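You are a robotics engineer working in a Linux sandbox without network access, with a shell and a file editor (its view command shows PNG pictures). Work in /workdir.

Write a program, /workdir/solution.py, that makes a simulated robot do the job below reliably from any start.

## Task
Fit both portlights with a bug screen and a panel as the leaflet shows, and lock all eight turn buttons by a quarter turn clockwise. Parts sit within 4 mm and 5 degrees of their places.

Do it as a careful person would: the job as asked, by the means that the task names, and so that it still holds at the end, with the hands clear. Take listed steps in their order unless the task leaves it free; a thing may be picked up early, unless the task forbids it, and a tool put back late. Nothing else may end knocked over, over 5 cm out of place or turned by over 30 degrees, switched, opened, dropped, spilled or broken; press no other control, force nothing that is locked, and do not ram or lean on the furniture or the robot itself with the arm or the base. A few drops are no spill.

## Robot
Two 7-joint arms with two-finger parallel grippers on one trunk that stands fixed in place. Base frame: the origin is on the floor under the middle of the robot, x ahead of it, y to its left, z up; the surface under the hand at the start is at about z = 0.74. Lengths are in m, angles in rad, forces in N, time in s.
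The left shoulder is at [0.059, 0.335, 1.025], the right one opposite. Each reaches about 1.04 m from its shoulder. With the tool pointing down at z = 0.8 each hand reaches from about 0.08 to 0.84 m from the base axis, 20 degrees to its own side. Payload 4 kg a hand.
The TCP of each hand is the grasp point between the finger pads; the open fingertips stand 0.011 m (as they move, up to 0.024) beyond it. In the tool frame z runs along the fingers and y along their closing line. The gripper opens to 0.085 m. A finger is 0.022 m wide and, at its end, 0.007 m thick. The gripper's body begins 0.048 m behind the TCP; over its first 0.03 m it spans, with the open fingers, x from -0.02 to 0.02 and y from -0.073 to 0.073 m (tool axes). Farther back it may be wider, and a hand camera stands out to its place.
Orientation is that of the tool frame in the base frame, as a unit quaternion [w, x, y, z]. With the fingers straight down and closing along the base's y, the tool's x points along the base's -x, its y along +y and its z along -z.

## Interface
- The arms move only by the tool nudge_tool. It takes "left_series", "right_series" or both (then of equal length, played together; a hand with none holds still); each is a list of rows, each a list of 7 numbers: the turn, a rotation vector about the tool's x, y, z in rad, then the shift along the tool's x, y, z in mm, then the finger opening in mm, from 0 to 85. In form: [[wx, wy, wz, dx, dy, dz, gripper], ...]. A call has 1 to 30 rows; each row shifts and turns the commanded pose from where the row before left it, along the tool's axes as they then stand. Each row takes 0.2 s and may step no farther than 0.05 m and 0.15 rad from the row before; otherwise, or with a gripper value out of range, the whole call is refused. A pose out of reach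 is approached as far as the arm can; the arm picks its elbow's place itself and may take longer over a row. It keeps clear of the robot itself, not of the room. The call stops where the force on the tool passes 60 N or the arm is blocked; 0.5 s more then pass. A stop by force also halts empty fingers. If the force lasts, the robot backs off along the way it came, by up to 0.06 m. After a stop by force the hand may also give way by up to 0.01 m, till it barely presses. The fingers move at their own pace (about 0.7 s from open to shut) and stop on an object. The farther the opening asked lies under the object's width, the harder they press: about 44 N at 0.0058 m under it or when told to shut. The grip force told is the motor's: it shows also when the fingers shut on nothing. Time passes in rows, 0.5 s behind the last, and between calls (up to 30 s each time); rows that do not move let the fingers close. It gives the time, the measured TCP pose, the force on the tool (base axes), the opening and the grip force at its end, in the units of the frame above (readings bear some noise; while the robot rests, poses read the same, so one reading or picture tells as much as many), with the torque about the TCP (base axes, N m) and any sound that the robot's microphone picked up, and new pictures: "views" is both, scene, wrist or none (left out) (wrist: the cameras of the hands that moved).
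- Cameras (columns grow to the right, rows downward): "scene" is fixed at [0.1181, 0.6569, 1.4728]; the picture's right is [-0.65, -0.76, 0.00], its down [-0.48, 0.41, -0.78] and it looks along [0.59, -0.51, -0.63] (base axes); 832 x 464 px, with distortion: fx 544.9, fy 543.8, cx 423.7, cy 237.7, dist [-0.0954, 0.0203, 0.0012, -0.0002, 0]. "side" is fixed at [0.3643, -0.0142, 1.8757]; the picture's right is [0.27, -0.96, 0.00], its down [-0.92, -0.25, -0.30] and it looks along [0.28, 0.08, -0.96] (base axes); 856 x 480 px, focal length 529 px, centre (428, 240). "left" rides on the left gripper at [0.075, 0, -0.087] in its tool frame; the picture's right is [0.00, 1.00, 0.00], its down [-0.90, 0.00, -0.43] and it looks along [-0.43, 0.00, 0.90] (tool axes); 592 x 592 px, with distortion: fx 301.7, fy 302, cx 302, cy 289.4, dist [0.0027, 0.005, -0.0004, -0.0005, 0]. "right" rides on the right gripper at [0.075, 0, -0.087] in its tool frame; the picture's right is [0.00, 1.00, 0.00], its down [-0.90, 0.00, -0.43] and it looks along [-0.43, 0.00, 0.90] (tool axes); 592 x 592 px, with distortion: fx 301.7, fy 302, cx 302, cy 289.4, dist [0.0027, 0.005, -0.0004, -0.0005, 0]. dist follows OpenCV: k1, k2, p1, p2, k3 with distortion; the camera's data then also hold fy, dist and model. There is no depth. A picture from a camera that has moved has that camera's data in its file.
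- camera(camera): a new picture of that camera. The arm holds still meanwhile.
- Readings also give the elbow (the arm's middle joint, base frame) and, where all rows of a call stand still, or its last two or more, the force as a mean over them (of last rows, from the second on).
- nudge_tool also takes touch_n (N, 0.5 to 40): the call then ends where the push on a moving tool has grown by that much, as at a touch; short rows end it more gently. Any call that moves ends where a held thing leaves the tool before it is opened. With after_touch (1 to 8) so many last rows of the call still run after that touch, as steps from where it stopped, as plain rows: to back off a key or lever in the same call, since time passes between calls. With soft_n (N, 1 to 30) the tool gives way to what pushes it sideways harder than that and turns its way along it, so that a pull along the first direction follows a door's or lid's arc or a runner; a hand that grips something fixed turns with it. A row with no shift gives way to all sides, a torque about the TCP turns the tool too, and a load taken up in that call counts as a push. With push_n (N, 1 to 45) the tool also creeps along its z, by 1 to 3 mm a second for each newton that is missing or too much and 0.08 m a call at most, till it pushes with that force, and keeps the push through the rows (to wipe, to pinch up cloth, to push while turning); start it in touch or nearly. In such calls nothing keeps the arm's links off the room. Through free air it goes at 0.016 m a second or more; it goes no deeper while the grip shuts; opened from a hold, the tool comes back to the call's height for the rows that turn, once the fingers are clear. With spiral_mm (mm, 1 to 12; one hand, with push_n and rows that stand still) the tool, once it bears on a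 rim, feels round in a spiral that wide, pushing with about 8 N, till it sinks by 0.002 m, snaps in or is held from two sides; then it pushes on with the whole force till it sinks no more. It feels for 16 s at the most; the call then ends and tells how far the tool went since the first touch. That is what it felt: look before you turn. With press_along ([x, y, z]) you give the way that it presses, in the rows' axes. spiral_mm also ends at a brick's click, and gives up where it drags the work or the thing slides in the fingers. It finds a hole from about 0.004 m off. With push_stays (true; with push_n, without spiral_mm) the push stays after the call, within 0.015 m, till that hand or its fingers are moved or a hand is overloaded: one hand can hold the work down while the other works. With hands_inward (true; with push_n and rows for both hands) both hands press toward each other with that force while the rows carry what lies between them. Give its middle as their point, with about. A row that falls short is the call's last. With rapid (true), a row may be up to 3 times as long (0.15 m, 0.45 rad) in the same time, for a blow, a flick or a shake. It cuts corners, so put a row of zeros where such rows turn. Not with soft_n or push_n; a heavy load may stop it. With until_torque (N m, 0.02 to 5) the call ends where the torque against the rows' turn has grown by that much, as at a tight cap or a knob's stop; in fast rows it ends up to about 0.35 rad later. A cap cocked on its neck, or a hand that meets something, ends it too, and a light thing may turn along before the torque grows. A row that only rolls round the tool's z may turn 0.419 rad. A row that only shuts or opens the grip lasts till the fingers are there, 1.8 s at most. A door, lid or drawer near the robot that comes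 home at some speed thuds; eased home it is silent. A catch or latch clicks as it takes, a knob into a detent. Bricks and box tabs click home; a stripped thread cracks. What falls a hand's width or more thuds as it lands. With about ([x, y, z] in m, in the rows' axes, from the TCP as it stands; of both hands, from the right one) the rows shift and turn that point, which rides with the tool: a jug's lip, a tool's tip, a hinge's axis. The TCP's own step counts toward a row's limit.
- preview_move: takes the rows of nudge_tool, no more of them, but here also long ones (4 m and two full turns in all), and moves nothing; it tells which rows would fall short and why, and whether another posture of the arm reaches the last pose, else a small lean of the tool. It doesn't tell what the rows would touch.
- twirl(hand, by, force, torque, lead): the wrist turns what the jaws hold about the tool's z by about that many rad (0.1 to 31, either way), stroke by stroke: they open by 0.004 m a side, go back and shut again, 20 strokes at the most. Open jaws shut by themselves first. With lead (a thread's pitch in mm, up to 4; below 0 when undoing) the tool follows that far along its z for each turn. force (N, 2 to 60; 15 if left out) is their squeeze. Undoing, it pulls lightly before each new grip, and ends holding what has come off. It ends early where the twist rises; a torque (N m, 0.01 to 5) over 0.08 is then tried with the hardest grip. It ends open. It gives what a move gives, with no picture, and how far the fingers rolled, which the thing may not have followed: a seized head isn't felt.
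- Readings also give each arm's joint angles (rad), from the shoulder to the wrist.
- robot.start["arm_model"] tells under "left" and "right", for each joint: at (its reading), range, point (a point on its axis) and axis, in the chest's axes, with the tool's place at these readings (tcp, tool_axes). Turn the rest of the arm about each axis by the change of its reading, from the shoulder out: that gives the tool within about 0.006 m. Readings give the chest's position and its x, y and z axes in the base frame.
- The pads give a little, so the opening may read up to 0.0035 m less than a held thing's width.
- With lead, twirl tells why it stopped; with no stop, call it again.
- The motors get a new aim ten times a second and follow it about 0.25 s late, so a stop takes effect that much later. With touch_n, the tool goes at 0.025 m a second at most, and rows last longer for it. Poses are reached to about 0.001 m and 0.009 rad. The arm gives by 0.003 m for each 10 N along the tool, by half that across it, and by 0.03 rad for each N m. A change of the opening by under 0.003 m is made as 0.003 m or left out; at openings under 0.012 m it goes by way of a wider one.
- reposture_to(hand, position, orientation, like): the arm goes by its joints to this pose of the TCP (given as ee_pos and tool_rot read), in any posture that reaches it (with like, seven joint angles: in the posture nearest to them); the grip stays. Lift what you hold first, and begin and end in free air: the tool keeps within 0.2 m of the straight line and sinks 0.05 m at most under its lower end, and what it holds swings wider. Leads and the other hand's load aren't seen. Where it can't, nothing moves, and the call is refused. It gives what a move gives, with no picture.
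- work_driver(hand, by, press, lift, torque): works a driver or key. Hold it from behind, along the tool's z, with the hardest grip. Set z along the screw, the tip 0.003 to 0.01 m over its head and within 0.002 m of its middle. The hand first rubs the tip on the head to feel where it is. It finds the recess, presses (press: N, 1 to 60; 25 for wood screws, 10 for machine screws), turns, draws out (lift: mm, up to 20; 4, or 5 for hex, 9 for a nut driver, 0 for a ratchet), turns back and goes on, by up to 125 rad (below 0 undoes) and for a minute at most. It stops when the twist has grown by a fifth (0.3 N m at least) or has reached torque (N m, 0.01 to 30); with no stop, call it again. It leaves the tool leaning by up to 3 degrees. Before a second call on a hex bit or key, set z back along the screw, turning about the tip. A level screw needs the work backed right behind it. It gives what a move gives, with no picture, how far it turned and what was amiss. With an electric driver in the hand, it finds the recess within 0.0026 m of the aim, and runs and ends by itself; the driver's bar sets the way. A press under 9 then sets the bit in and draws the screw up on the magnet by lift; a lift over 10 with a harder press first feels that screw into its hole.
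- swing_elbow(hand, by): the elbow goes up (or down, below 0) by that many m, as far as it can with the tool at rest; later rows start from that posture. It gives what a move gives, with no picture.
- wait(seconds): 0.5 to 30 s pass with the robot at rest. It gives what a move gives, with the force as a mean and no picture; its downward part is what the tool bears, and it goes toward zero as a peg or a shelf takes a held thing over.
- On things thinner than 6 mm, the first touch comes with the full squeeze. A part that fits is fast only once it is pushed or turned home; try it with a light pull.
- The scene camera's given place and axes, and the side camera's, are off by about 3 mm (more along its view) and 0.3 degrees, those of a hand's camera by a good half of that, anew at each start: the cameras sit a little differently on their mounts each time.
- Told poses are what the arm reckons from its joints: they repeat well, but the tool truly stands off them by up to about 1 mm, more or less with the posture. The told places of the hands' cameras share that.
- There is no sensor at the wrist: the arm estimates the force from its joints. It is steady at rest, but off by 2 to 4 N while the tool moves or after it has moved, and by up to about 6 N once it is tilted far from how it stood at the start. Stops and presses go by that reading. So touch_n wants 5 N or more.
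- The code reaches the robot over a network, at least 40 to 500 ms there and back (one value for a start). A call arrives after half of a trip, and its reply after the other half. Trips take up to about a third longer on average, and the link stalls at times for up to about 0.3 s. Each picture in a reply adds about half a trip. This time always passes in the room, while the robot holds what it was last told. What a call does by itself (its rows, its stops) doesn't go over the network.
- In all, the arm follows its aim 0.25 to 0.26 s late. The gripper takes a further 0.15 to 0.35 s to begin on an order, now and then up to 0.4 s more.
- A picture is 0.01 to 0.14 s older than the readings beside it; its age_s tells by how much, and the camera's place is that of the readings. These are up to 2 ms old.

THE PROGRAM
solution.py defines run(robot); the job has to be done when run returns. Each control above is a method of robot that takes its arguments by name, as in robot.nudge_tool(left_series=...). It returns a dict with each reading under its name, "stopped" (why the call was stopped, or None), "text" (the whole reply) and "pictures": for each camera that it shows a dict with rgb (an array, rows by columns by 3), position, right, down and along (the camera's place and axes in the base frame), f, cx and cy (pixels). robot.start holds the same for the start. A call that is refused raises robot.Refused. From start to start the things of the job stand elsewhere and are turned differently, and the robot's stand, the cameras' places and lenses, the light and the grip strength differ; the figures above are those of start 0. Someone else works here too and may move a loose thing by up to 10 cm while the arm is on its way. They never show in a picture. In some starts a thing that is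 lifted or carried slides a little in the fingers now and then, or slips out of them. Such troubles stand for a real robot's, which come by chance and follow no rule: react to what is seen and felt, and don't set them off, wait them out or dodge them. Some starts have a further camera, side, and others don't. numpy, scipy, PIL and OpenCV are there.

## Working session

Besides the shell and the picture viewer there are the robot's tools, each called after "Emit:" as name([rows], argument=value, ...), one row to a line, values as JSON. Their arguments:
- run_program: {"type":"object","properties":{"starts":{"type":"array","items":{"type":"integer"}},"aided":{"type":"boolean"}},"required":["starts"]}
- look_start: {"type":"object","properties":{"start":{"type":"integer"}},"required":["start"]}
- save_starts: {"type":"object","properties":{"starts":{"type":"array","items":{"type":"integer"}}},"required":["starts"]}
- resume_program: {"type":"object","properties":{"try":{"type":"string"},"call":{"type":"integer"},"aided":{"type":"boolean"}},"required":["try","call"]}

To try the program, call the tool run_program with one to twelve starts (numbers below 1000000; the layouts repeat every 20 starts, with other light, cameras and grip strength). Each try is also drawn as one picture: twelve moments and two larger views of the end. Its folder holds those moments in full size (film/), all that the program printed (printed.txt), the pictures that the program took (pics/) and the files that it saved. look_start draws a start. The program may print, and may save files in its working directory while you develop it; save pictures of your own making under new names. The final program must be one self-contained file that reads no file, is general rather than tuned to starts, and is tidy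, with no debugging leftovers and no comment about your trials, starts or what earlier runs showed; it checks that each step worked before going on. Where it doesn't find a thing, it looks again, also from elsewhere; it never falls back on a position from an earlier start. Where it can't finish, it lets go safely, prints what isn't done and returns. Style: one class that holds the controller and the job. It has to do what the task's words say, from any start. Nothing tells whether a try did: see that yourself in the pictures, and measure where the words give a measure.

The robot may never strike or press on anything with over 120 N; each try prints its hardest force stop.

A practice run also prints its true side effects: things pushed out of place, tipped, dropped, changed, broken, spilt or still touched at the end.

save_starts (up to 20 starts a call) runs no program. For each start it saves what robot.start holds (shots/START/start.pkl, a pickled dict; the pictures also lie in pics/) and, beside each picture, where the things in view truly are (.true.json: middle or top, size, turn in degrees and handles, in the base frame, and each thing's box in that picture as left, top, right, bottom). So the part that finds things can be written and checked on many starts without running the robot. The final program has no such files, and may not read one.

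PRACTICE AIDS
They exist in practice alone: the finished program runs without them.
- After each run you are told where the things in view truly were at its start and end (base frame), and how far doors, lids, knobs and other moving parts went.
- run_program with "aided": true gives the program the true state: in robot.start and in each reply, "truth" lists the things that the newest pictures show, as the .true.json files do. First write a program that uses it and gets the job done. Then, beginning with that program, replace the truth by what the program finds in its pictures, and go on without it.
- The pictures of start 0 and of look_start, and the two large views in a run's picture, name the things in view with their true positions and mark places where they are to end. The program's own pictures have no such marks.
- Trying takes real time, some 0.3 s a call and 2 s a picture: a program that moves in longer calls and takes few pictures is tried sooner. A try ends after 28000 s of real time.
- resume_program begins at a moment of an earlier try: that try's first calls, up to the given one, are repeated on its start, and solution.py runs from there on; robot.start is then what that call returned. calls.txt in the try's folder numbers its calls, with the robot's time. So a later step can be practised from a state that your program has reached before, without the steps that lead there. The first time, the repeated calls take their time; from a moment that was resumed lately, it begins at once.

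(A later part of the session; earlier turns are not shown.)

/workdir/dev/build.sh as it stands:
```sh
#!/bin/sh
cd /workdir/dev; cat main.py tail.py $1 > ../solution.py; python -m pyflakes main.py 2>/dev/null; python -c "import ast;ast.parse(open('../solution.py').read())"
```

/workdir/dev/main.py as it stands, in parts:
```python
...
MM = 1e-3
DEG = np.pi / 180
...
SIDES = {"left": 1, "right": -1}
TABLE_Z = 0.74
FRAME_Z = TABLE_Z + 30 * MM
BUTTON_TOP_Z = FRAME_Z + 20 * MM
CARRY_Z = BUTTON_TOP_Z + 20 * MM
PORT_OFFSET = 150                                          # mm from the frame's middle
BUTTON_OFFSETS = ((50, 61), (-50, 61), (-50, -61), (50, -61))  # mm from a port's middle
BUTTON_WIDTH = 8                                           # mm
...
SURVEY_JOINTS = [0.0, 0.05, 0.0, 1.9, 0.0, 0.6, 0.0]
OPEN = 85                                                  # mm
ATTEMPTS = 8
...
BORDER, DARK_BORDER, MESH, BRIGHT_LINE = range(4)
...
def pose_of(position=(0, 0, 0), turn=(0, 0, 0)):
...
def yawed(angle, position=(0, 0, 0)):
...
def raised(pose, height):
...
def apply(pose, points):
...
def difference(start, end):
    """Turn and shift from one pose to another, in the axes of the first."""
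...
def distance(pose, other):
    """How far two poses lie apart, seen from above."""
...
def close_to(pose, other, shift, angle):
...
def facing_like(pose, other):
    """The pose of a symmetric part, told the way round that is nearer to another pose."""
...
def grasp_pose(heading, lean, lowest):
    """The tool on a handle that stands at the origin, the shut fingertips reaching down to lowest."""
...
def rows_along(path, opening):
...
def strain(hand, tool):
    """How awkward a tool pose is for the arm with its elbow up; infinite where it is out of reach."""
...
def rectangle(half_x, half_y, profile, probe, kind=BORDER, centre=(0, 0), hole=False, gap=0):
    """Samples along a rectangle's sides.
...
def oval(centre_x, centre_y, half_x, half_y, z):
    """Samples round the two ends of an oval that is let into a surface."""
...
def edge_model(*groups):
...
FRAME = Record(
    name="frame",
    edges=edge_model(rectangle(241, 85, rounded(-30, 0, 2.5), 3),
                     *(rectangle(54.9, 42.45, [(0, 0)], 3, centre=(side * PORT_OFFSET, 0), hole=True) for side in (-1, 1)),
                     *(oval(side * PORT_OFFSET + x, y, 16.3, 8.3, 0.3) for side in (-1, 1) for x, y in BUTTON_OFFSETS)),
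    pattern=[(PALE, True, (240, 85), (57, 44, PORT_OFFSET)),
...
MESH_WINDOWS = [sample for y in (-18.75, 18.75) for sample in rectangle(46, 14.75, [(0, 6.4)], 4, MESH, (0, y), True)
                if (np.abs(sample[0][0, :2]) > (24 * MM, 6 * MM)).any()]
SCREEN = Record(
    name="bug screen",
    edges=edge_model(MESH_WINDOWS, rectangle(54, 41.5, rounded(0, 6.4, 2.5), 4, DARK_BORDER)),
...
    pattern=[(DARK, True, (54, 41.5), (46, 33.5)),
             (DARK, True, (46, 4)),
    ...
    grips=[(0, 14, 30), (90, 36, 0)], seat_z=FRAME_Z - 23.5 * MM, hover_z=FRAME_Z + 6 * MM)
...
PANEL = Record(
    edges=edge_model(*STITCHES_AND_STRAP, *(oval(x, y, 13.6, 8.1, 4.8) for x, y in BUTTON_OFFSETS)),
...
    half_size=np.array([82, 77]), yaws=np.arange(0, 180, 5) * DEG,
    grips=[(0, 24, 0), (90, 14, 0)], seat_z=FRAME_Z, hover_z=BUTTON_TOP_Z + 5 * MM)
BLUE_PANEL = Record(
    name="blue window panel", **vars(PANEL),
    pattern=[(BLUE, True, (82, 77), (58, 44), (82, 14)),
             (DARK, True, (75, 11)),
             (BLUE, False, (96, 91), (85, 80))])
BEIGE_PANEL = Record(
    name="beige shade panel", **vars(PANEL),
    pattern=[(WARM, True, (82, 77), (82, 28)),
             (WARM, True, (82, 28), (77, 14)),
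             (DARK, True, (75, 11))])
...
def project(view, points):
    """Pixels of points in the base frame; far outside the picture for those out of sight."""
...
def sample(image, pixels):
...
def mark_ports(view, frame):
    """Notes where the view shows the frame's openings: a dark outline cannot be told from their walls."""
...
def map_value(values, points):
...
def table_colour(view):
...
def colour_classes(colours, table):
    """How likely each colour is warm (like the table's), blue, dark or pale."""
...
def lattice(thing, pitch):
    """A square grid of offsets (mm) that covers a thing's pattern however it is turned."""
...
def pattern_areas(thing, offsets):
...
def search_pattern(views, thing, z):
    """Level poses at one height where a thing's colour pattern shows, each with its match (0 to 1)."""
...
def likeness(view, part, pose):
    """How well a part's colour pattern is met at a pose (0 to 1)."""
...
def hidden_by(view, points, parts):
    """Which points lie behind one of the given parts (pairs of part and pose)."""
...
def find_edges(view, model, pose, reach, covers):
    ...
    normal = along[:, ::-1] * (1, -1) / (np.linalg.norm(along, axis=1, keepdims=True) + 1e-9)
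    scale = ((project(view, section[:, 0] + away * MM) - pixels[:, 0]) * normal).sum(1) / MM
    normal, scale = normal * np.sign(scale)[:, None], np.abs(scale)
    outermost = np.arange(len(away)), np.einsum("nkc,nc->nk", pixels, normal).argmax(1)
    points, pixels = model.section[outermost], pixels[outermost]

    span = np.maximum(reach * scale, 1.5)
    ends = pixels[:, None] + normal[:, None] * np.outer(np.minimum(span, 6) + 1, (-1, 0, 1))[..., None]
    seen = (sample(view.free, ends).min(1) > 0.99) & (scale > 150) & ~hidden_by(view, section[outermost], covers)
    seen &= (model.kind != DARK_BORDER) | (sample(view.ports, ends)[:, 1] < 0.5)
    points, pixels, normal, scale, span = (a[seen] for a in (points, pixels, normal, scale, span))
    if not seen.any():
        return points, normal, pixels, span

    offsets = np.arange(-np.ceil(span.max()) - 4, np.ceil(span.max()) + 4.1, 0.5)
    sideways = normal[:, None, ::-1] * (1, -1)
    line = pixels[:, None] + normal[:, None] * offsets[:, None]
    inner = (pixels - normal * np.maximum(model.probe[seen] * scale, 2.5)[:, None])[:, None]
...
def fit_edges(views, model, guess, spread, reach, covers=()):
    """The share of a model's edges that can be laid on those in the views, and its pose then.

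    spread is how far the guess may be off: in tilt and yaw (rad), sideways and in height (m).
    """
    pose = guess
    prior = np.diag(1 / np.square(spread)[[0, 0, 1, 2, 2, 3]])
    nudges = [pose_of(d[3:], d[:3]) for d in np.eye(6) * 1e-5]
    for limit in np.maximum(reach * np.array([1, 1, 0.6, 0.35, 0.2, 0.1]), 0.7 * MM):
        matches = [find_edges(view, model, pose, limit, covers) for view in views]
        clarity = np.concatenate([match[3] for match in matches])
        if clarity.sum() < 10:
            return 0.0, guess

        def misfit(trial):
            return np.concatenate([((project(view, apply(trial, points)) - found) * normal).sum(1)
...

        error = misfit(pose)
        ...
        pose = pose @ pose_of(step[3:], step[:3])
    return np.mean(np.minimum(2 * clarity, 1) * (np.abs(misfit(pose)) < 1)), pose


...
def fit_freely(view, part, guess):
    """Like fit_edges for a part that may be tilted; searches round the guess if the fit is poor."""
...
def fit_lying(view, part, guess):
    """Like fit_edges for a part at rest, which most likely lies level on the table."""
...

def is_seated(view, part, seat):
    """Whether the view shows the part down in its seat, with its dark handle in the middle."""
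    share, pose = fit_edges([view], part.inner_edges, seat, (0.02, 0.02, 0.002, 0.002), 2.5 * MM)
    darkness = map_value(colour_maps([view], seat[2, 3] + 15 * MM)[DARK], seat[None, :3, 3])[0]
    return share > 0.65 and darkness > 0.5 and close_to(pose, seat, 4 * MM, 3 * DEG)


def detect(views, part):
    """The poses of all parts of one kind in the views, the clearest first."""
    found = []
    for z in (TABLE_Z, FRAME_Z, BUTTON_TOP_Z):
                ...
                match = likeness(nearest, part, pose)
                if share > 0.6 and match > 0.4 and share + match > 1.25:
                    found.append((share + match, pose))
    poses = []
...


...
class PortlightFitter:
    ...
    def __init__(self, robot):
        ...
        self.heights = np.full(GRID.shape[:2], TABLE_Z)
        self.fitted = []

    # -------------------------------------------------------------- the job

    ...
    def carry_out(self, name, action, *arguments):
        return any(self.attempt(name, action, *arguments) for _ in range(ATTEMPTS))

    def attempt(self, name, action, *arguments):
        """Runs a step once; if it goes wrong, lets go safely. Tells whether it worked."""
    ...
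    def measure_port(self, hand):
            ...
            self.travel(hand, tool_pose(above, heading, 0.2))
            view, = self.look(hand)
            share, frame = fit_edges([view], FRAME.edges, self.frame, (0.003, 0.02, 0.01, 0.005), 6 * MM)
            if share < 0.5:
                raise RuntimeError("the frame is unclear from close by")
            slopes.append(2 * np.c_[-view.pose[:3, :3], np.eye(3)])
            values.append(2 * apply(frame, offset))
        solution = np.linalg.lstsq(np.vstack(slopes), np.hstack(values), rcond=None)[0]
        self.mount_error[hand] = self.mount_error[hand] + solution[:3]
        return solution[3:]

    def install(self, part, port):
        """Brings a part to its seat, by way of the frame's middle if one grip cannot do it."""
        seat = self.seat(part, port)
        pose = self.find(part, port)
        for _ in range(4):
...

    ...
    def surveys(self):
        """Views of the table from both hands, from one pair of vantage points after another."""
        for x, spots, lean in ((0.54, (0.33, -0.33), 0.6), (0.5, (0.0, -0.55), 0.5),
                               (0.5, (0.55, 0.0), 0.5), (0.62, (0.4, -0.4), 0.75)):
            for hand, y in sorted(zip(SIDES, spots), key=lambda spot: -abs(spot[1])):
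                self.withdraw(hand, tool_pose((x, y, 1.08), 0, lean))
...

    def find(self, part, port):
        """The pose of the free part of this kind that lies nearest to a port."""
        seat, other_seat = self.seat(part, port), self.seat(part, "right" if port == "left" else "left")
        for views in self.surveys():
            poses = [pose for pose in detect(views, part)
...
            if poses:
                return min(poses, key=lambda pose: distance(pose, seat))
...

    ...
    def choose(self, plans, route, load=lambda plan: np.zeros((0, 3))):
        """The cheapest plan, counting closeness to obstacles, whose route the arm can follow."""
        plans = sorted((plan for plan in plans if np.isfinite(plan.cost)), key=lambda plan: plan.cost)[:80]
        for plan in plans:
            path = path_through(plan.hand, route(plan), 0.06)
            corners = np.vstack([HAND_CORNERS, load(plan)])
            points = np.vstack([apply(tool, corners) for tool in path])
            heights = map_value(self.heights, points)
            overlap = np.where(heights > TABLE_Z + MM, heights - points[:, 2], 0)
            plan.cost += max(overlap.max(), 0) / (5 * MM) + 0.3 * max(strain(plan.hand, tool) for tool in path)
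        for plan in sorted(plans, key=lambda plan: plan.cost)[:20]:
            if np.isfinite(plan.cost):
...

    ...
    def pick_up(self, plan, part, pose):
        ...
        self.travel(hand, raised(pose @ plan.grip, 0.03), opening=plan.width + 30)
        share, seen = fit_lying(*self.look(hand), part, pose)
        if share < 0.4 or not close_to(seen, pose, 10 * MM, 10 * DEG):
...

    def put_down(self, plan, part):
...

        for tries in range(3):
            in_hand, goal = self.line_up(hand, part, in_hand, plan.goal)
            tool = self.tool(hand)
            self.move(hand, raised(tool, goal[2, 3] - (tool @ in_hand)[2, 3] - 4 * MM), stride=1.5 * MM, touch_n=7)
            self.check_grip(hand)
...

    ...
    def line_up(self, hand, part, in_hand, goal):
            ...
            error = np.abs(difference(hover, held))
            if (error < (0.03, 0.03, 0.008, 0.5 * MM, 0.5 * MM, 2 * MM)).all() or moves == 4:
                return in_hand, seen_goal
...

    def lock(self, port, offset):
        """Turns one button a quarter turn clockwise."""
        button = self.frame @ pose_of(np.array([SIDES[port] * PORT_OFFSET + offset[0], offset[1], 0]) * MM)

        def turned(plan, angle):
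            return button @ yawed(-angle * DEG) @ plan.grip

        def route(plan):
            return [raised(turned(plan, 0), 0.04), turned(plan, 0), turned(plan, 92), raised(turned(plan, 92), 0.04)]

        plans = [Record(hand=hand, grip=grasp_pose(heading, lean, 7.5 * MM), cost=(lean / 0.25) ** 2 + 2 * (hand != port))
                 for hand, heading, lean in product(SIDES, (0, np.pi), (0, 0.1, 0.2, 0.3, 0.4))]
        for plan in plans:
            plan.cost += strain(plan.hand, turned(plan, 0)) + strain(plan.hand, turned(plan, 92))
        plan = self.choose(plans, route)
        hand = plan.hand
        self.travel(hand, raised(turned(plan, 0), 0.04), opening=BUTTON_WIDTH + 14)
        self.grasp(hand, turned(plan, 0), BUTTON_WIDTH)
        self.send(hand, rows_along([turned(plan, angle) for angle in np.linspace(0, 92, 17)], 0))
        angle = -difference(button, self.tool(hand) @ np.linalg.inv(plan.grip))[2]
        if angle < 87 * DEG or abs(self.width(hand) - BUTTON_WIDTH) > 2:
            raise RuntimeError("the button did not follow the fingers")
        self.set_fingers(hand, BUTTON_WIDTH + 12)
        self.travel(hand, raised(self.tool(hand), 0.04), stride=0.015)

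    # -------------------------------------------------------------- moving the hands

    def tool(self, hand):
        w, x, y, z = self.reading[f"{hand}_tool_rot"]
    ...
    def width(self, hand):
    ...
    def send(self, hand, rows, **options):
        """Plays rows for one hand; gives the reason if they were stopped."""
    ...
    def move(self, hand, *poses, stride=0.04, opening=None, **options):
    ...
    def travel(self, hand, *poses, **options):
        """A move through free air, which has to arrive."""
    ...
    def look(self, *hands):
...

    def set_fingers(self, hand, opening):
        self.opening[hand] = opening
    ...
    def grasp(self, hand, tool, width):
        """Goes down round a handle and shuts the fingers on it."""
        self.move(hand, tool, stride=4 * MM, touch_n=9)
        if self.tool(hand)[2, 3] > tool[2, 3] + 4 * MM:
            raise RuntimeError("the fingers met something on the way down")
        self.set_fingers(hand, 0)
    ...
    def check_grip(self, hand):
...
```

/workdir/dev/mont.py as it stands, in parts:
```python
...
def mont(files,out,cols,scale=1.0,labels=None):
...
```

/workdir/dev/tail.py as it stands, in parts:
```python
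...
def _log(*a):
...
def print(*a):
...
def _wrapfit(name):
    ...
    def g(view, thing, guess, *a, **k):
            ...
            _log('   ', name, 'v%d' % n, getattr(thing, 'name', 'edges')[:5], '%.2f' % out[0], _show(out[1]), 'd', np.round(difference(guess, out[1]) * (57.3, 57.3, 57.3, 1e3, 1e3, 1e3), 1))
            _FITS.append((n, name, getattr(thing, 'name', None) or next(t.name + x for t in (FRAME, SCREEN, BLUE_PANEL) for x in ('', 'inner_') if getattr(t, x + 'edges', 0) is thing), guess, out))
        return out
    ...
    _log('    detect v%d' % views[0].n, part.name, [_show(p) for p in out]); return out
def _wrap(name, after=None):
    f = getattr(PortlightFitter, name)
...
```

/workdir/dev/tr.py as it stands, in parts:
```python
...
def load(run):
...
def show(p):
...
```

```bash
cd /workdir/dev && grep -m3 "detect" ../runs/009_start0/log.txt; grep -m5 "detect" ../runs/009_start0/log.txt | tail -2; python - <<'EOF'
s=open('main.py').read()
def rep(a,b,n=1):
    global s
    assert s.count(a)>=1,a
    s=s.replace(a,b)
rep('''    inner_edges=edge_model(MESH_WINDOWS),
''','')
rep('''STITCHES_AND_STRAP = rectangle(78, 73, [(0, 4.3)], 0, BRIGHT_LINE), rectangle(74.8, 12.25, [(0, 5.2)], 5, gap=14)
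PANEL = Record(
    edges=edge_model(*STITCHES_AND_STRAP, *(oval(x, y, 13.6, 8.1, 4.8) for x, y in BUTTON_OFFSETS)),
    inner_edges=edge_model(*STITCHES_AND_STRAP),
''','''PANEL = Record(
    edges=edge_model(rectangle(78, 73, [(0, 4.3)], 0, BRIGHT_LINE), rectangle(74.8, 12.25, [(0, 5.2)], 5, gap=14),
                     *(oval(x, y, 13.6, 8.1, 4.8) for x, y in BUTTON_OFFSETS)),
''')
rep('''    seen = (sample(view.free, ends).min(1) > 0.99) & (scale > 150) & ~hidden_by(view, section[outermost], covers)
''','''    seen = (sample(view.free, ends).min(1) > 0.99) & ~hidden_by(view, section[outermost], covers)
    seen &= scale > np.where(model.kind == MESH, 800, 150)
''')
rep('''    return np.mean(np.minimum(2 * clarity, 1) * (np.abs(misfit(pose)) < 1)), pose
''','''    return np.minimum(2 * clarity, 1) @ (np.abs(misfit(pose)) < 1) / max(len(clarity), len(model.kind) / 4), pose
''')
a=s.index('def is_seated(');b=s.index('def detect(')
s=s[:a]+'''def sits_in(pose, seat):
    """Whether a part at this pose is down in the seat, rather than on its rim or on a button."""
    step = difference(seat, facing_like(pose, seat))
    return distance(pose, seat) < 4 * MM and step[5] < 5 * MM and abs(step[2]) < 4 * DEG


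'''+s[b:]
rep('''        view, = self.look(hand)
        if distance(guess, seat) < 15 * MM and is_seated(view, part, seat):
            return seat
        share, pose = fit_lying(view, part, guess)
        if share < 0.75 or likeness(view, part, pose) < 0.4:
            poses = [facing_like(pose, guess) for pose in detect([view], part)]
            poses = [pose for pose in poses if distance(pose, guess) < 0.13]
            if not poses:
                raise RuntimeError(f"the {part.name} is no longer where it was")
            pose = poses[0]
        return pose
''','''        view = self.look_closely(hand)
        fits = [fit_lying(view, part, guess)]
        if distance(guess, seat) < 0.03:
            fits.append(fit_freely(view, part, facing_like(seat, guess)))
        share, pose = max(fits, key=lambda fit: fit[0])
        if sits_in(pose, seat) and share > 0.45 and likeness(view, part, seat) > 0.5:
            return seat
        if share > 0.6 and share + likeness(view, part, pose) > 1.25:
            return pose
        for pose in detect([view], part):
            if distance(pose, guess) < 0.13 and not self.is_fitted(part, pose):
                return facing_like(pose, guess)
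        raise RuntimeError(f"the {part.name} is no longer where it was")

    def is_fitted(self, part, pose):
        return any(part is other and distance(pose, seat) < 0.03 for other, seat in self.fitted)
''')
rep('''    def find(self, part, port):
        """The pose of the free part of this kind that lies nearest to a port."""
        seat, other_seat = self.seat(part, port), self.seat(part, "right" if port == "left" else "left")
        for views in self.surveys():
            poses = [pose for pose in detect(views, part)
                     if part is not SCREEN or distance(pose, other_seat) > 10 * MM]
''','''    def find(self, part, seat):
        """The pose of the loose part of this kind that lies nearest to a seat."""
        for views in self.surveys():
            poses = [pose for pose in detect(views, part) if not self.is_fitted(part, pose)
                     and map_value(self.heights, pose[None, :3, 3]) < TABLE_Z + 0.15]
''')
rep("pose = self.find(part, port)","pose = self.find(part, seat)")
rep("fit_lying(*self.look(hand), part, pose)","fit_lying(self.look_closely(hand), part, pose)")
rep('''        view, = self.look(hand)
        self.check_grip(hand)
''','''        view = self.look_closely(hand)
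        self.check_grip(hand)
''')
rep('''    def set_fingers(self''','''    def look_closely(self, hand):
        view, = self.look(hand)
        mark_ports(view, self.frame)
        return view

    def set_fingers(self''')
rep("CARRY_Z = BUTTON_TOP_Z + 20 * MM","CARRY_Z = BUTTON_TOP_Z + 24 * MM")
rep("for tries in range(3):","for force in (7, 12, 17):")
rep("stride=1.5 * MM, touch_n=7)","stride=1.5 * MM, touch_n=force)")
rep("(0.03, 0.03, 0.008, 0.5 * MM, 0.5 * MM, 2 * MM)","(0.04, 0.04, 0.008, 0.6 * MM, 0.6 * MM, 2 * MM)")
rep('''        self.move(hand, tool, stride=4 * MM, touch_n=9)
        if self.tool(hand)[2, 3] > tool[2, 3] + 4 * MM:
''','''        for force in (9, 15):
            self.move(hand, tool, stride=4 * MM, touch_n=force)
            if self.tool(hand)[2, 3] < tool[2, 3] + 4 * MM:
                break
        else:
''')
a=s.index('    def lock(self');b=s.index('    # -------------------------------------------------------------- moving the hands')
s=s[:a]+'''    def lock(self, port, offset):
        """Turns one button clockwise, from where it stands, to its stop at a quarter turn."""
        button = self.frame @ pose_of(np.array([SIDES[port] * PORT_OFFSET + offset[0], offset[1], 0]) * MM)
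        angles = np.linspace(self.button_angles.get((port, offset), 0), 92 * DEG, 17)

        def turning(plan):
            return [button @ yawed(-angle) @ plan.grip for angle in angles]

        def route(plan):
            first, *_, last = turning(plan)
            return [raised(first, 0.04), first, last, raised(last, 0.04)]

        plans = [Record(hand=hand, grip=grasp_pose(heading, lean, 7.5 * MM), cost=(lean / 0.25) ** 2 + 2 * (hand != port))
                 for hand, heading, lean in product(SIDES, (0, np.pi), (0, 0.1, 0.2, 0.3, 0.4))]
        plan = self.choose(plans, route)
        hand, (above, around, _, _) = plan.hand, route(plan)
        self.travel(hand, above, opening=BUTTON_WIDTH + 14)
        self.grasp(hand, around, BUTTON_WIDTH)
        self.send(hand, rows_along(turning(plan), 0))
        if abs(self.width(hand) - BUTTON_WIDTH) > 2:
            raise RuntimeError("the button did not follow the fingers")
        self.button_angles[port, offset] = -difference(button, self.tool(hand) @ np.linalg.inv(plan.grip))[2]
        if self.button_angles[port, offset] < 88 * DEG:
            raise RuntimeError("the button stopped short")
        self.set_fingers(hand, BUTTON_WIDTH + 12)
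        self.travel(hand, raised(self.tool(hand), 0.04), stride=0.015)

'''+s[b:]
rep('''        plan = self.choose(plans, route)
        hand, (above''','''        for plan in plans:
            plan.cost += sum(strain(plan.hand, tool) for tool in route(plan)[1:3])
        plan = self.choose(plans, route)
        hand, (above''')
rep('''        self.fitted = []
''','''        self.fitted = []
        self.button_angles = {}
''')
open('main.py','w').write(s)
EOF
python t12.py | sed 's/| [ws][ih][^|]*//g'; cat > t23.py <<'EOF'
from ev import *
for run in ('008_start1','009_start0','009_start2','009_start8','009_start9'):
    T=load(run)
    for n,fn,name,g,(s,p) in T['fits']:
        if 'seated_' in name:
            part=SCREEN if 'bug' in name else BLUE_PANEL if g[1,3]>T['frame'][1,3] else BEIGE_PANEL
            v=view(T,n);mark_ports(v,T['frame'])
            s3,p3=max([fit_lying(v,part,g),fit_freely(v,part,g)],key=lambda f:f[0])
            print(run,n,part.name[:4],'%.2f'%s3,(difference(g,p3)*U).round(0),sits_in(p3,g),'like %.2f %.2f'%(likeness(v,part,g),likeness(v,part,p3)))
EOF
python t23.py
```

```text
    detect v0 bug screen ['(967.9 -262.0 739.3 | 0.1 0.1 46.8)', '(876.8 475.8 739.8 | 0.1 -0.0 101.9)']
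    detect v0 blue window panel ['(663.7 -331.5 739.9 | -0.0 0.0 44.7)']
    detect v0 beige shade panel ['(637.3 432.6 741.1 | -0.0 -0.1 89.7)']
    detect v8 bug screen ['(967.3 -262.0 739.3 | 0.1 0.1 46.8)']
    detect v17 bug screen ['(664.0 217.6 739.8 | 0.0 -0.0 90.0)', '(875.2 476.2 739.6 | 0.1 -0.0 102.2)']
1 sc+ 1.00/0.89 | sc+ 1.00/0.86 | sc~ 0.92/0.89 | sc+ 0.99/0.85 | sc- 0.79/0.09 | sc~ 0.85/0.81 | sc~ 0.93/0.76 | sc- 0.80/0.22 
2 sc~ 1.00/0.92 | sc+ 0.96/0.80 | sc+ 1.00/0.91 | sc- 0.77/0.25 | sc~ 0.71/0.63 | sc~ 0.79/0.69 | sc- 0.79/0.25 
3 sc+ 1.00/0.90 | sc+ 1.00/0.63 | sc- 0.65/0.11 | sc~ 0.98/0.88 | sc~ 0.90/0.57 | sc- 0.65/0.08 | sc~ 0.74/0.63 | sc~ 0.72/0.45 
4 sc+ 0.88/0.86 | sc+ 1.00/0.77 | sc~ 1.00/0.78 | sc+ 0.92/0.89 | sc- 0.77/0.22 | sc~ 0.78/0.61 | sc~ 0.77/0.67 | sc- 0.80/0.22 
5 sc+ 1.00/0.90 | sc+ 1.00/0.73 | sc+ 1.00/0.89 | sc~ 1.00/0.71 | sc- 0.79/0.25 | sc~ 0.69/0.60 | sc~ 0.62/0.60 
6 sc+ 1.00/0.91 | sc+ 1.00/0.87 | sc~ 1.00/0.91 | sc~ 0.98/0.87 | sc~ 0.86/0.80 
7 sc+ 1.00/0.89 | sc+ 1.00/0.81 | sc- 0.66/0.11 | sc+ 1.00/0.88 | sc+ 0.99/0.82 | sc- 0.71/0.16 | sc~ 0.81/0.66 | sc~ 0.81/0.67 
8 sc~ 1.00/0.91 | sc+ 1.00/0.84 | sc~ 0.90/0.82 | sc+ 1.00/0.90 | sc- 0.74/0.28 | sc~ 1.00/0.84 | sc~ 0.78/0.70 
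9 sc~ 1.00/0.93 | sc+ 0.98/0.92 | sc- 0.72/0.29 | sc~ 0.90/0.91 | sc- 0.66/0.04 | sc+ 1.00/0.92 | sc~ 0.70/0.56 | sc- 0.59/0.04 
10 sc+ 1.00/0.91 | sc+ 1.00/0.85 | sc- 0.84/0.14 | sc+ 1.00/0.91 | sc+ 1.00/0.88 | sc- 0.87/0.20 | sc~ 0.76/0.66 | sc- 0.82/0.26 
008_start1 18 bug  0.85 [-12.   0.   0.   1.  -2.  -7.] True like 0.87 0.62
008_start1 38 bug  0.76 [-0.  1. -0.  0. -1. -5.] True like 0.83 0.71
008_start1 46 blue 1.00 [ 0. -0. -0.  1. -2.  1.] True like 0.73 0.73
008_start1 54 beig 0.99 [ 0. -0. -0.  0.  1.  0.] True like 0.84 0.85
009_start0 16 bug  0.61 [ 0. -2.  0.  0. -1. -5.] True like 0.75 0.71
009_start0 24 bug  0.83 [-8.  1.  0. -0. -1. -6.] True like 0.82 0.65
009_start0 36 blue 1.00 [ 0.  0. -0. -0. -1. -0.] True like 0.76 0.76
009_start0 45 beig 0.99 [-0. -0.  0.  0. -0. -0.] True like 0.84 0.84
009_start2 18 bug  0.72 [-0. -0.  0.  1. -1. -6.] True like 0.91 0.85
009_start2 27 bug  0.62 [ 0.  1.  1. -2.  1. -5.] True like 0.81 0.65
009_start2 28 bug  0.76 [-0. -1. -0. -0.  1. -2.] True like 0.79 0.76
009_start2 37 blue 1.00 [ 0.  0. -0. -1.  2. -0.] True like 0.73 0.75
009_start2 46 beig 0.98 [ 0. -0.  0. -0. -0.  0.] True like 0.83 0.83
009_start8 24 bug  0.71 [ -2.   9.  -1.   7.   0. -11.] False like 0.80 0.37
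009_start8 40 bug  0.85 [ 0.  2.  1. -5.  8. 23.] False like 0.26 0.65
009_start8 45 bug  0.84 [ 0.  0.  0. -5.  8. 23.] False like 0.25 0.64
009_start8 49 bug  0.75 [ 1. -1.  0. -5.  8. 22.] False like 0.25 0.64
009_start8 53 bug  0.83 [ 1.  1.  0. -4.  8. 23.] False like 0.24 0.65
009_start8 54 bug  0.87 [ 0.  2.  1. -4.  8. 22.] False like 0.24 0.65
009_start8 59 bug  0.86 [-1.  1.  1. -4.  8. 23.] False like 0.24 0.67
009_start8 67 blue 0.98 [ 0. -0.  0.  1.  1.  0.] True like 0.73 0.73
009_start8 86 beig 1.00 [ 8.  7. -0.  5. -2. 19.] False like 0.79 0.82
009_start8 96 beig 1.00 [ 0.  7. -0.  4.  1. 10.] False like 0.72 0.81
009_start8 107 beig 1.00 [ 0.  0. -0. -1. -1. 19.] False like 0.75 0.80
009_start8 118 beig 1.00 [-0.  0. -0. -2. -1. 19.] False like 0.72 0.81
009_start8 131 beig 1.00 [ 0. -0.  0. -2. -0. 19.] False like 0.70 0.81
009_start8 143 beig 1.00 [ 0. -0.  0. -1. -1. 19.] False like 0.74 0.81
009_start8 155 beig 1.00 [ 0.  0. -1. -2. -1. 19.] False like 0.76 0.81
009_start9 16 bug  0.74 [ 1.  1.  0. -1. -1. -4.] True like 0.81 0.80
009_start9 24 bug  0.61 [-6. -3.  0.  0. -1. -4.] True like 0.94 0.81
009_start9 33 blue 0.99 [-0.  0.  0. -1. -0. -0.] True like 0.64 0.65
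009_start9 44 beig 0.99 [-0. -0. -0. -1.  1. -0.] True like 0.84 0.88
```

```bash
cd /workdir/dev && python - <<'EOF'
s=open('main.py').read()
def rep(a,b,n=1):
    global s
    assert s.count(a)>=1,a
    s=s.replace(a,b)
a=s.index('def sits_in(');b=s.index('def detect(')
s=s[:a]+'''def is_seated(view, part, seat):
    """Whether the view shows the part down in its seat, rather than on its rim or on a button."""
    share, pose = fit_edges([view], part.edges, seat, (0.02, 0.02, 0.002, 0.002), 2.5 * MM)
    free_share, free = fit_freely(view, part, raised(seat, 8 * MM))
    if free_share > share and free[2, 3] > seat[2, 3] + 6 * MM:
        return False
    return share > 0.4 and likeness(view, part, seat) > 0.5 and close_to(pose, seat, 4 * MM, 3 * DEG)


'''+s[b:]
rep('''        fits = [fit_lying(view, part, guess)]
        if distance(guess, seat) < 0.03:
            fits.append(fit_freely(view, part, facing_like(seat, guess)))
        share, pose = max(fits, key=lambda fit: fit[0])
        if sits_in(pose, seat) and share > 0.45 and likeness(view, part, seat) > 0.5:
            return seat
''','''        if distance(guess, seat) < 0.04 and is_seated(view, part, seat):
            return seat
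        share, pose = fit_lying(view, part, guess)
''')
open('main.py','w').write(s)
EOF
cat > t23.py <<'EOF'
from ev import *
for run in ('008_start1','009_start0','009_start2','009_start8','009_start9'):
    T=load(run);o=[]
    for n,fn,name,g,(s,p) in T['fits']:
        if 'seated_' in name:
            part=SCREEN if 'bug' in name else BLUE_PANEL if g[1,3]>T['frame'][1,3] else BEIGE_PANEL
            v=view(T,n);mark_ports(v,T['frame'])
            o.append('%d:%s %.2f/%+.0f'%(n,'Y' if is_seated(v,part,g) else 'n',fit_edges([v], part.edges, g, (0.02, 0.02, 0.002, 0.002), 2.5 * MM)[0],(fit_freely(v,part,raised(g,.008))[1][2,3]-g[2,3])*1e3))
    print(run,*o,sep='  ')
T=load('009_start0');vs=[view(T,8),view(T,9)];vs[1].table=T['table']['right']
for z in (TABLE_Z,FRAME_Z):
    for m,g in search_pattern(vs,SCREEN,z):
        v=min(vs,key=lambda v:distance(v.pose,g));s,p=fit_lying(v,SCREEN,g);print('%.2f %.2f %.2f'%(m,s,likeness(v,SCREEN,p)),show(g),show(p))
mont([view(T,n).rgb[...,::-1] for n in (0,8,9)],'m1.png',3,0.7)
EOF
python t23.py
```

```text
008_start1  18:Y 0.73/-4  38:Y 0.70/-4  46:Y 1.00/+1  54:Y 0.99/+0
009_start0  16:Y 0.48/-7  24:Y 0.65/-6  36:Y 1.00/-0  45:Y 0.99/-0
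009_start2  18:Y 0.58/-4  27:Y 0.61/-4  28:Y 0.75/-2  37:Y 1.00/-0  46:Y 0.98/+0
009_start8  24:Y 0.56/-10  40:n 0.14/+23  45:n 0.00/+23  49:n 0.30/+21  53:n 0.00/+23  54:n 0.00/+23  59:n 0.00/+23  67:Y 0.98/+0  86:n 0.29/+19  96:n 0.51/+10  107:n 0.36/+19  118:n 0.34/+19  131:n 0.34/+19  143:n 0.35/+19  155:n 0.36/+19
009_start9  16:Y 0.67/-4  24:Y 0.44/-9  33:Y 0.99/-0  44:Y 0.99/-0
0.86 1.00 0.88 (968.0 -260.0 740.0 | 0.0 0.0 45.0) (967.3 -262.0 739.3 | 0.1 0.1 46.8)
0.36 1.00 0.38 (876.0 476.0 740.0 | 0.0 0.0 100.0) (875.5 476.5 739.8 | 0.1 -0.0 102.0)
0.29 0.73 0.00 (636.0 -304.0 740.0 | 0.0 0.0 45.0) (626.6 -324.6 755.8 | 10.3 -2.0 44.7)
0.67 0.81 0.86 (940.0 -264.0 770.0 | 0.0 0.0 45.0) (953.3 -264.2 754.6 | 4.9 2.0 46.2)
0.35 1.00 0.37 (852.0 468.0 770.0 | 0.0 0.0 105.0) (871.0 474.4 746.1 | 2.3 0.1 102.3)
0.32 0.76 0.18 (632.0 -308.0 770.0 | 0.0 0.0 45.0) (634.7 -309.8 774.2 | 0.3 -0.6 44.7)
```

View /workdir/dev/m1.png

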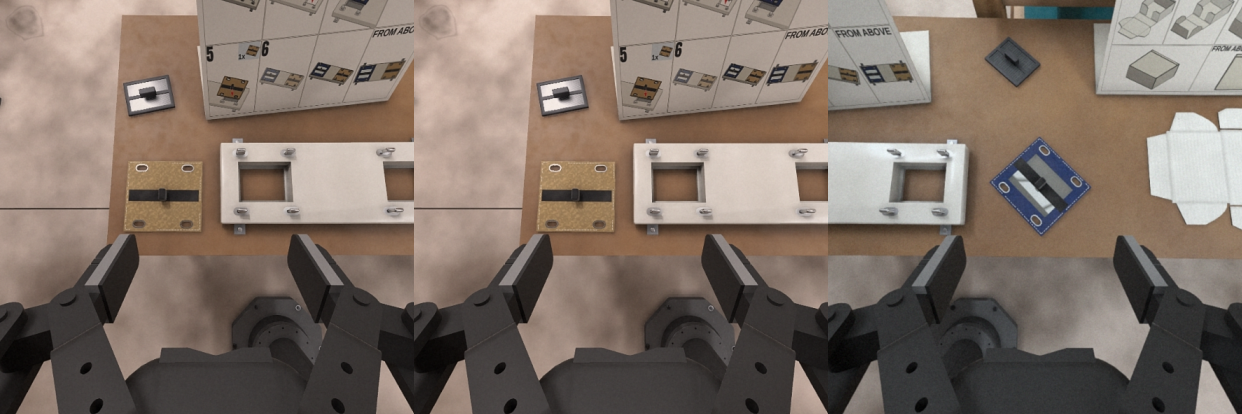

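```bash
cd /workdir/dev && cat > t24.py <<'EOF'
from ev import *
for run in ('009_start0','009_start2','009_start9'):
    T=load(run);print(run)
    for side in (1,-1):
        print([ (n,table_colour(v).round().astype(int).tolist()) for n in range(len(T['views'])) for v in [view(T,n)] if v.pose[2,3]>1.1 and v.pose[1,3]*side>0])
T=load('009_start0');v=view(T,8);p=yawed(102*DEG,(0.8755,0.4765,0.7398))
for tab in (v.table,table_colour(v)):
    v.table=tab;offsets = lattice(SCREEN, 1.5)
    pixels = project(v, apply(p, np.dstack([offsets, np.full(offsets.shape[:2], 5)]) * MM))
    c=colour_classes(sample(v.colour, pixels), v.table)
    print([c[:,a].mean(1).round(2) for col,w,a in pattern_areas(SCREEN,offsets)])
EOF
python t24.py
```

```text
009_start0
[(0, [102, -71, -2]), (8, [107, -71, -2]), (17, [108, -71, -1]), (25, [112, -71, -1]), (29, [112, -71, -1]), (37, [107, -71, -1])]
[(1, [117, -60, 2]), (9, [115, -60, 2]), (18, [123, -60, 2]), (26, [111, -60, 2]), (30, [124, -60, 2]), (38, [116, -60, 2])]
009_start2
[(0, [112, -64, -2]), (8, [119, -64, -1]), (19, [126, -63, -2]), (29, [123, -63, -1]), (38, [127, -63, -1])]
[(1, [108, -56, 1]), (9, [117, -55, 1]), (20, [111, -55, 1]), (30, [113, -57, 2]), (39, [117, -57, 2])]
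009_start9
[(0, [125, -55, 0]), (8, [120, -55, 0]), (17, [129, -56, 1]), (25, [123, -56, 1]), (34, [125, -56, 1])]
[(1, [112, -65, -2]), (9, [117, -65, -2]), (18, [116, -65, -2]), (26, [113, -68, -2]), (35, [121, -69, -1])]
[array([0.01, 0.01, 0.63, 0.35], dtype=float32), array([0.  , 0.01, 0.66, 0.32], dtype=float32), array([0.79, 0.  , 0.06, 0.15], dtype=float32), array([0.75, 0.  , 0.01, 0.24], dtype=float32)]
[array([0.01, 0.01, 0.72, 0.26], dtype=float32), array([0.  , 0.01, 0.73, 0.26], dtype=float32), array([0.79, 0.  , 0.07, 0.14], dtype=float32), array([0.75, 0.  , 0.03, 0.22], dtype=float32)]
```

```bash
cd /workdir/dev && python - <<'EOF'
s=open('main.py').read()
def rep(a,b,n=1):
    global s
    assert s.count(a)>=1,a
    s=s.replace(a,b)
rep("if share > 0.6 and match > 0.4 and share + match > 1.25:","if share > 0.55 and match > 0.3 and share + match > 1.25:")
rep("if share > 0.6 and share + likeness(view, part, pose) > 1.25:","if share > 0.55 and share + likeness(view, part, pose) / 2 > 0.88:")
rep('''        return any(self.attempt(name, action, *arguments) for _ in range(ATTEMPTS))
''','''        for self.setbacks in range(ATTEMPTS):
            if self.attempt(name, action, *arguments):
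                return True
        return False
''')
rep('''        self.button_angles = {}
''','''        self.button_angles = {}
        self.setbacks = 0
''')
rep('''        for x, spots, lean in ((0.54, (0.33, -0.33), 0.6), (0.5, (0.0, -0.55), 0.5),
                               (0.5, (0.55, 0.0), 0.5), (0.62, (0.4, -0.4), 0.75)):
''','''        first = self.setbacks // 2 % len(VANTAGE_POINTS)
        for x, spots, lean in VANTAGE_POINTS[first:] + VANTAGE_POINTS[:first]:
''')
rep('''OPEN = 85 ''','''# x of both hands, y of the left and of the right one, and their lean.
VANTAGE_POINTS = [(0.54, (0.33, -0.33), 0.6), (0.5, (0.0, -0.55), 0.5), (0.5, (0.55, 0.0), 0.5), (0.62, (0.4, -0.4), 0.75)]
OPEN = 85 ''')
rep('''        """The cheapest plan, counting closeness to obstacles, whose route the arm can follow."""
''','''        """The cheapest plan, counting closeness to obstacles, whose route the arm can follow.

        After setbacks the costs are shuffled a little, so that another grip gets its turn.
        """
        for plan, luck in zip(plans, np.random.default_rng(self.setbacks).random(len(plans))):
            plan.cost += luck * max(self.setbacks - 1, 0) * 3
''')
rep('''            overlap = np.where(heights > TABLE_Z + MM, heights - points[:, 2], 0)
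            plan.cost += max(overlap.max(), 0) / (5 * MM) + 0.3 * max(strain(plan.hand, tool) for tool in path)
''','''            overlap = np.max(heights - points[:, 2], initial=0, where=heights > TABLE_Z + MM)
            plan.cost += overlap / (5 * MM) if overlap < 0.08 else np.inf
            plan.cost += 0.3 * max(strain(plan.hand, tool) for tool in path)
''')
open('main.py','w').write(s)
t=open('tail.py').read()
t=t.replace("getattr(thing, 'name', None) or next(t.name + x for t in (FRAME, SCREEN, BLUE_PANEL) for x in ('', 'inner_') if getattr(t, x + 'edges', 0) is thing)","getattr(thing, 'name', None) or next(t.name + '_e' for t in (FRAME, SCREEN, BLUE_PANEL) if t.edges is thing)")
t=t.replace("def _wrap(name","""_iss = is_seated
def is_seated(view, part, seat):
    _wrapfit.depth += 1
    try: out = _iss(view, part, seat); s = fit_edges([view], part.edges, seat, (0.02, 0.02, 0.002, 0.002), 2.5 * MM)[0]
    finally: _wrapfit.depth -= 1
    _FITS.append((view.n, 'seated', part.name, seat, (s, seat)))
    _log('    seated v%d' % view.n, part.name[:5], out, '%.2f %.2f' % (s, likeness(view, part, seat))); return out
def _wrap(name""")
open('tail.py','w').write(t)
EOF
./build.sh; cat > summ.py <<'EOF'
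import sys,re,glob
for d in sys.argv[1:]:
  for f in sorted(glob.glob(f'/workdir/runs/{d}/log.txt'),key=lambda f:(len(f),f)):
    L=open(f).read()
    plans=re.findall(r'PLAN (\w)\w+ cost (\S+) lean (\S+) heading (\S+) (\d+) \(\S+ \S+ (\d+)',L)
    b=[float(x) for x in re.findall(r'PLAN \w+ cost (\S+) lean \S+ heading \S+ +\n',L)]
    sh=lambda k:min([float(x) for x in re.findall(k+r' v\d+ \w+ ?s? +(\S+)',L)]+[9])
    print(f.split('/')[3],' '.join('%s%s/%s'%(p[0],p[1],p[2][:3]) for p in plans),'| btn %.0f'%max(b+[0]),'clicks',L.count('click'),'| held %.2f lying %.2f'%(sh('fit_freely'),sh('fit_lying')),'seat',' '.join(x[0][0]+x[1][1:] for x in re.findall(r'seated v\d+ bug s (\w+) (\S+)',L)),'stops',L.count('stopped'),'short',L.count('fall short'))
EOF
```

```text
(no output)
```

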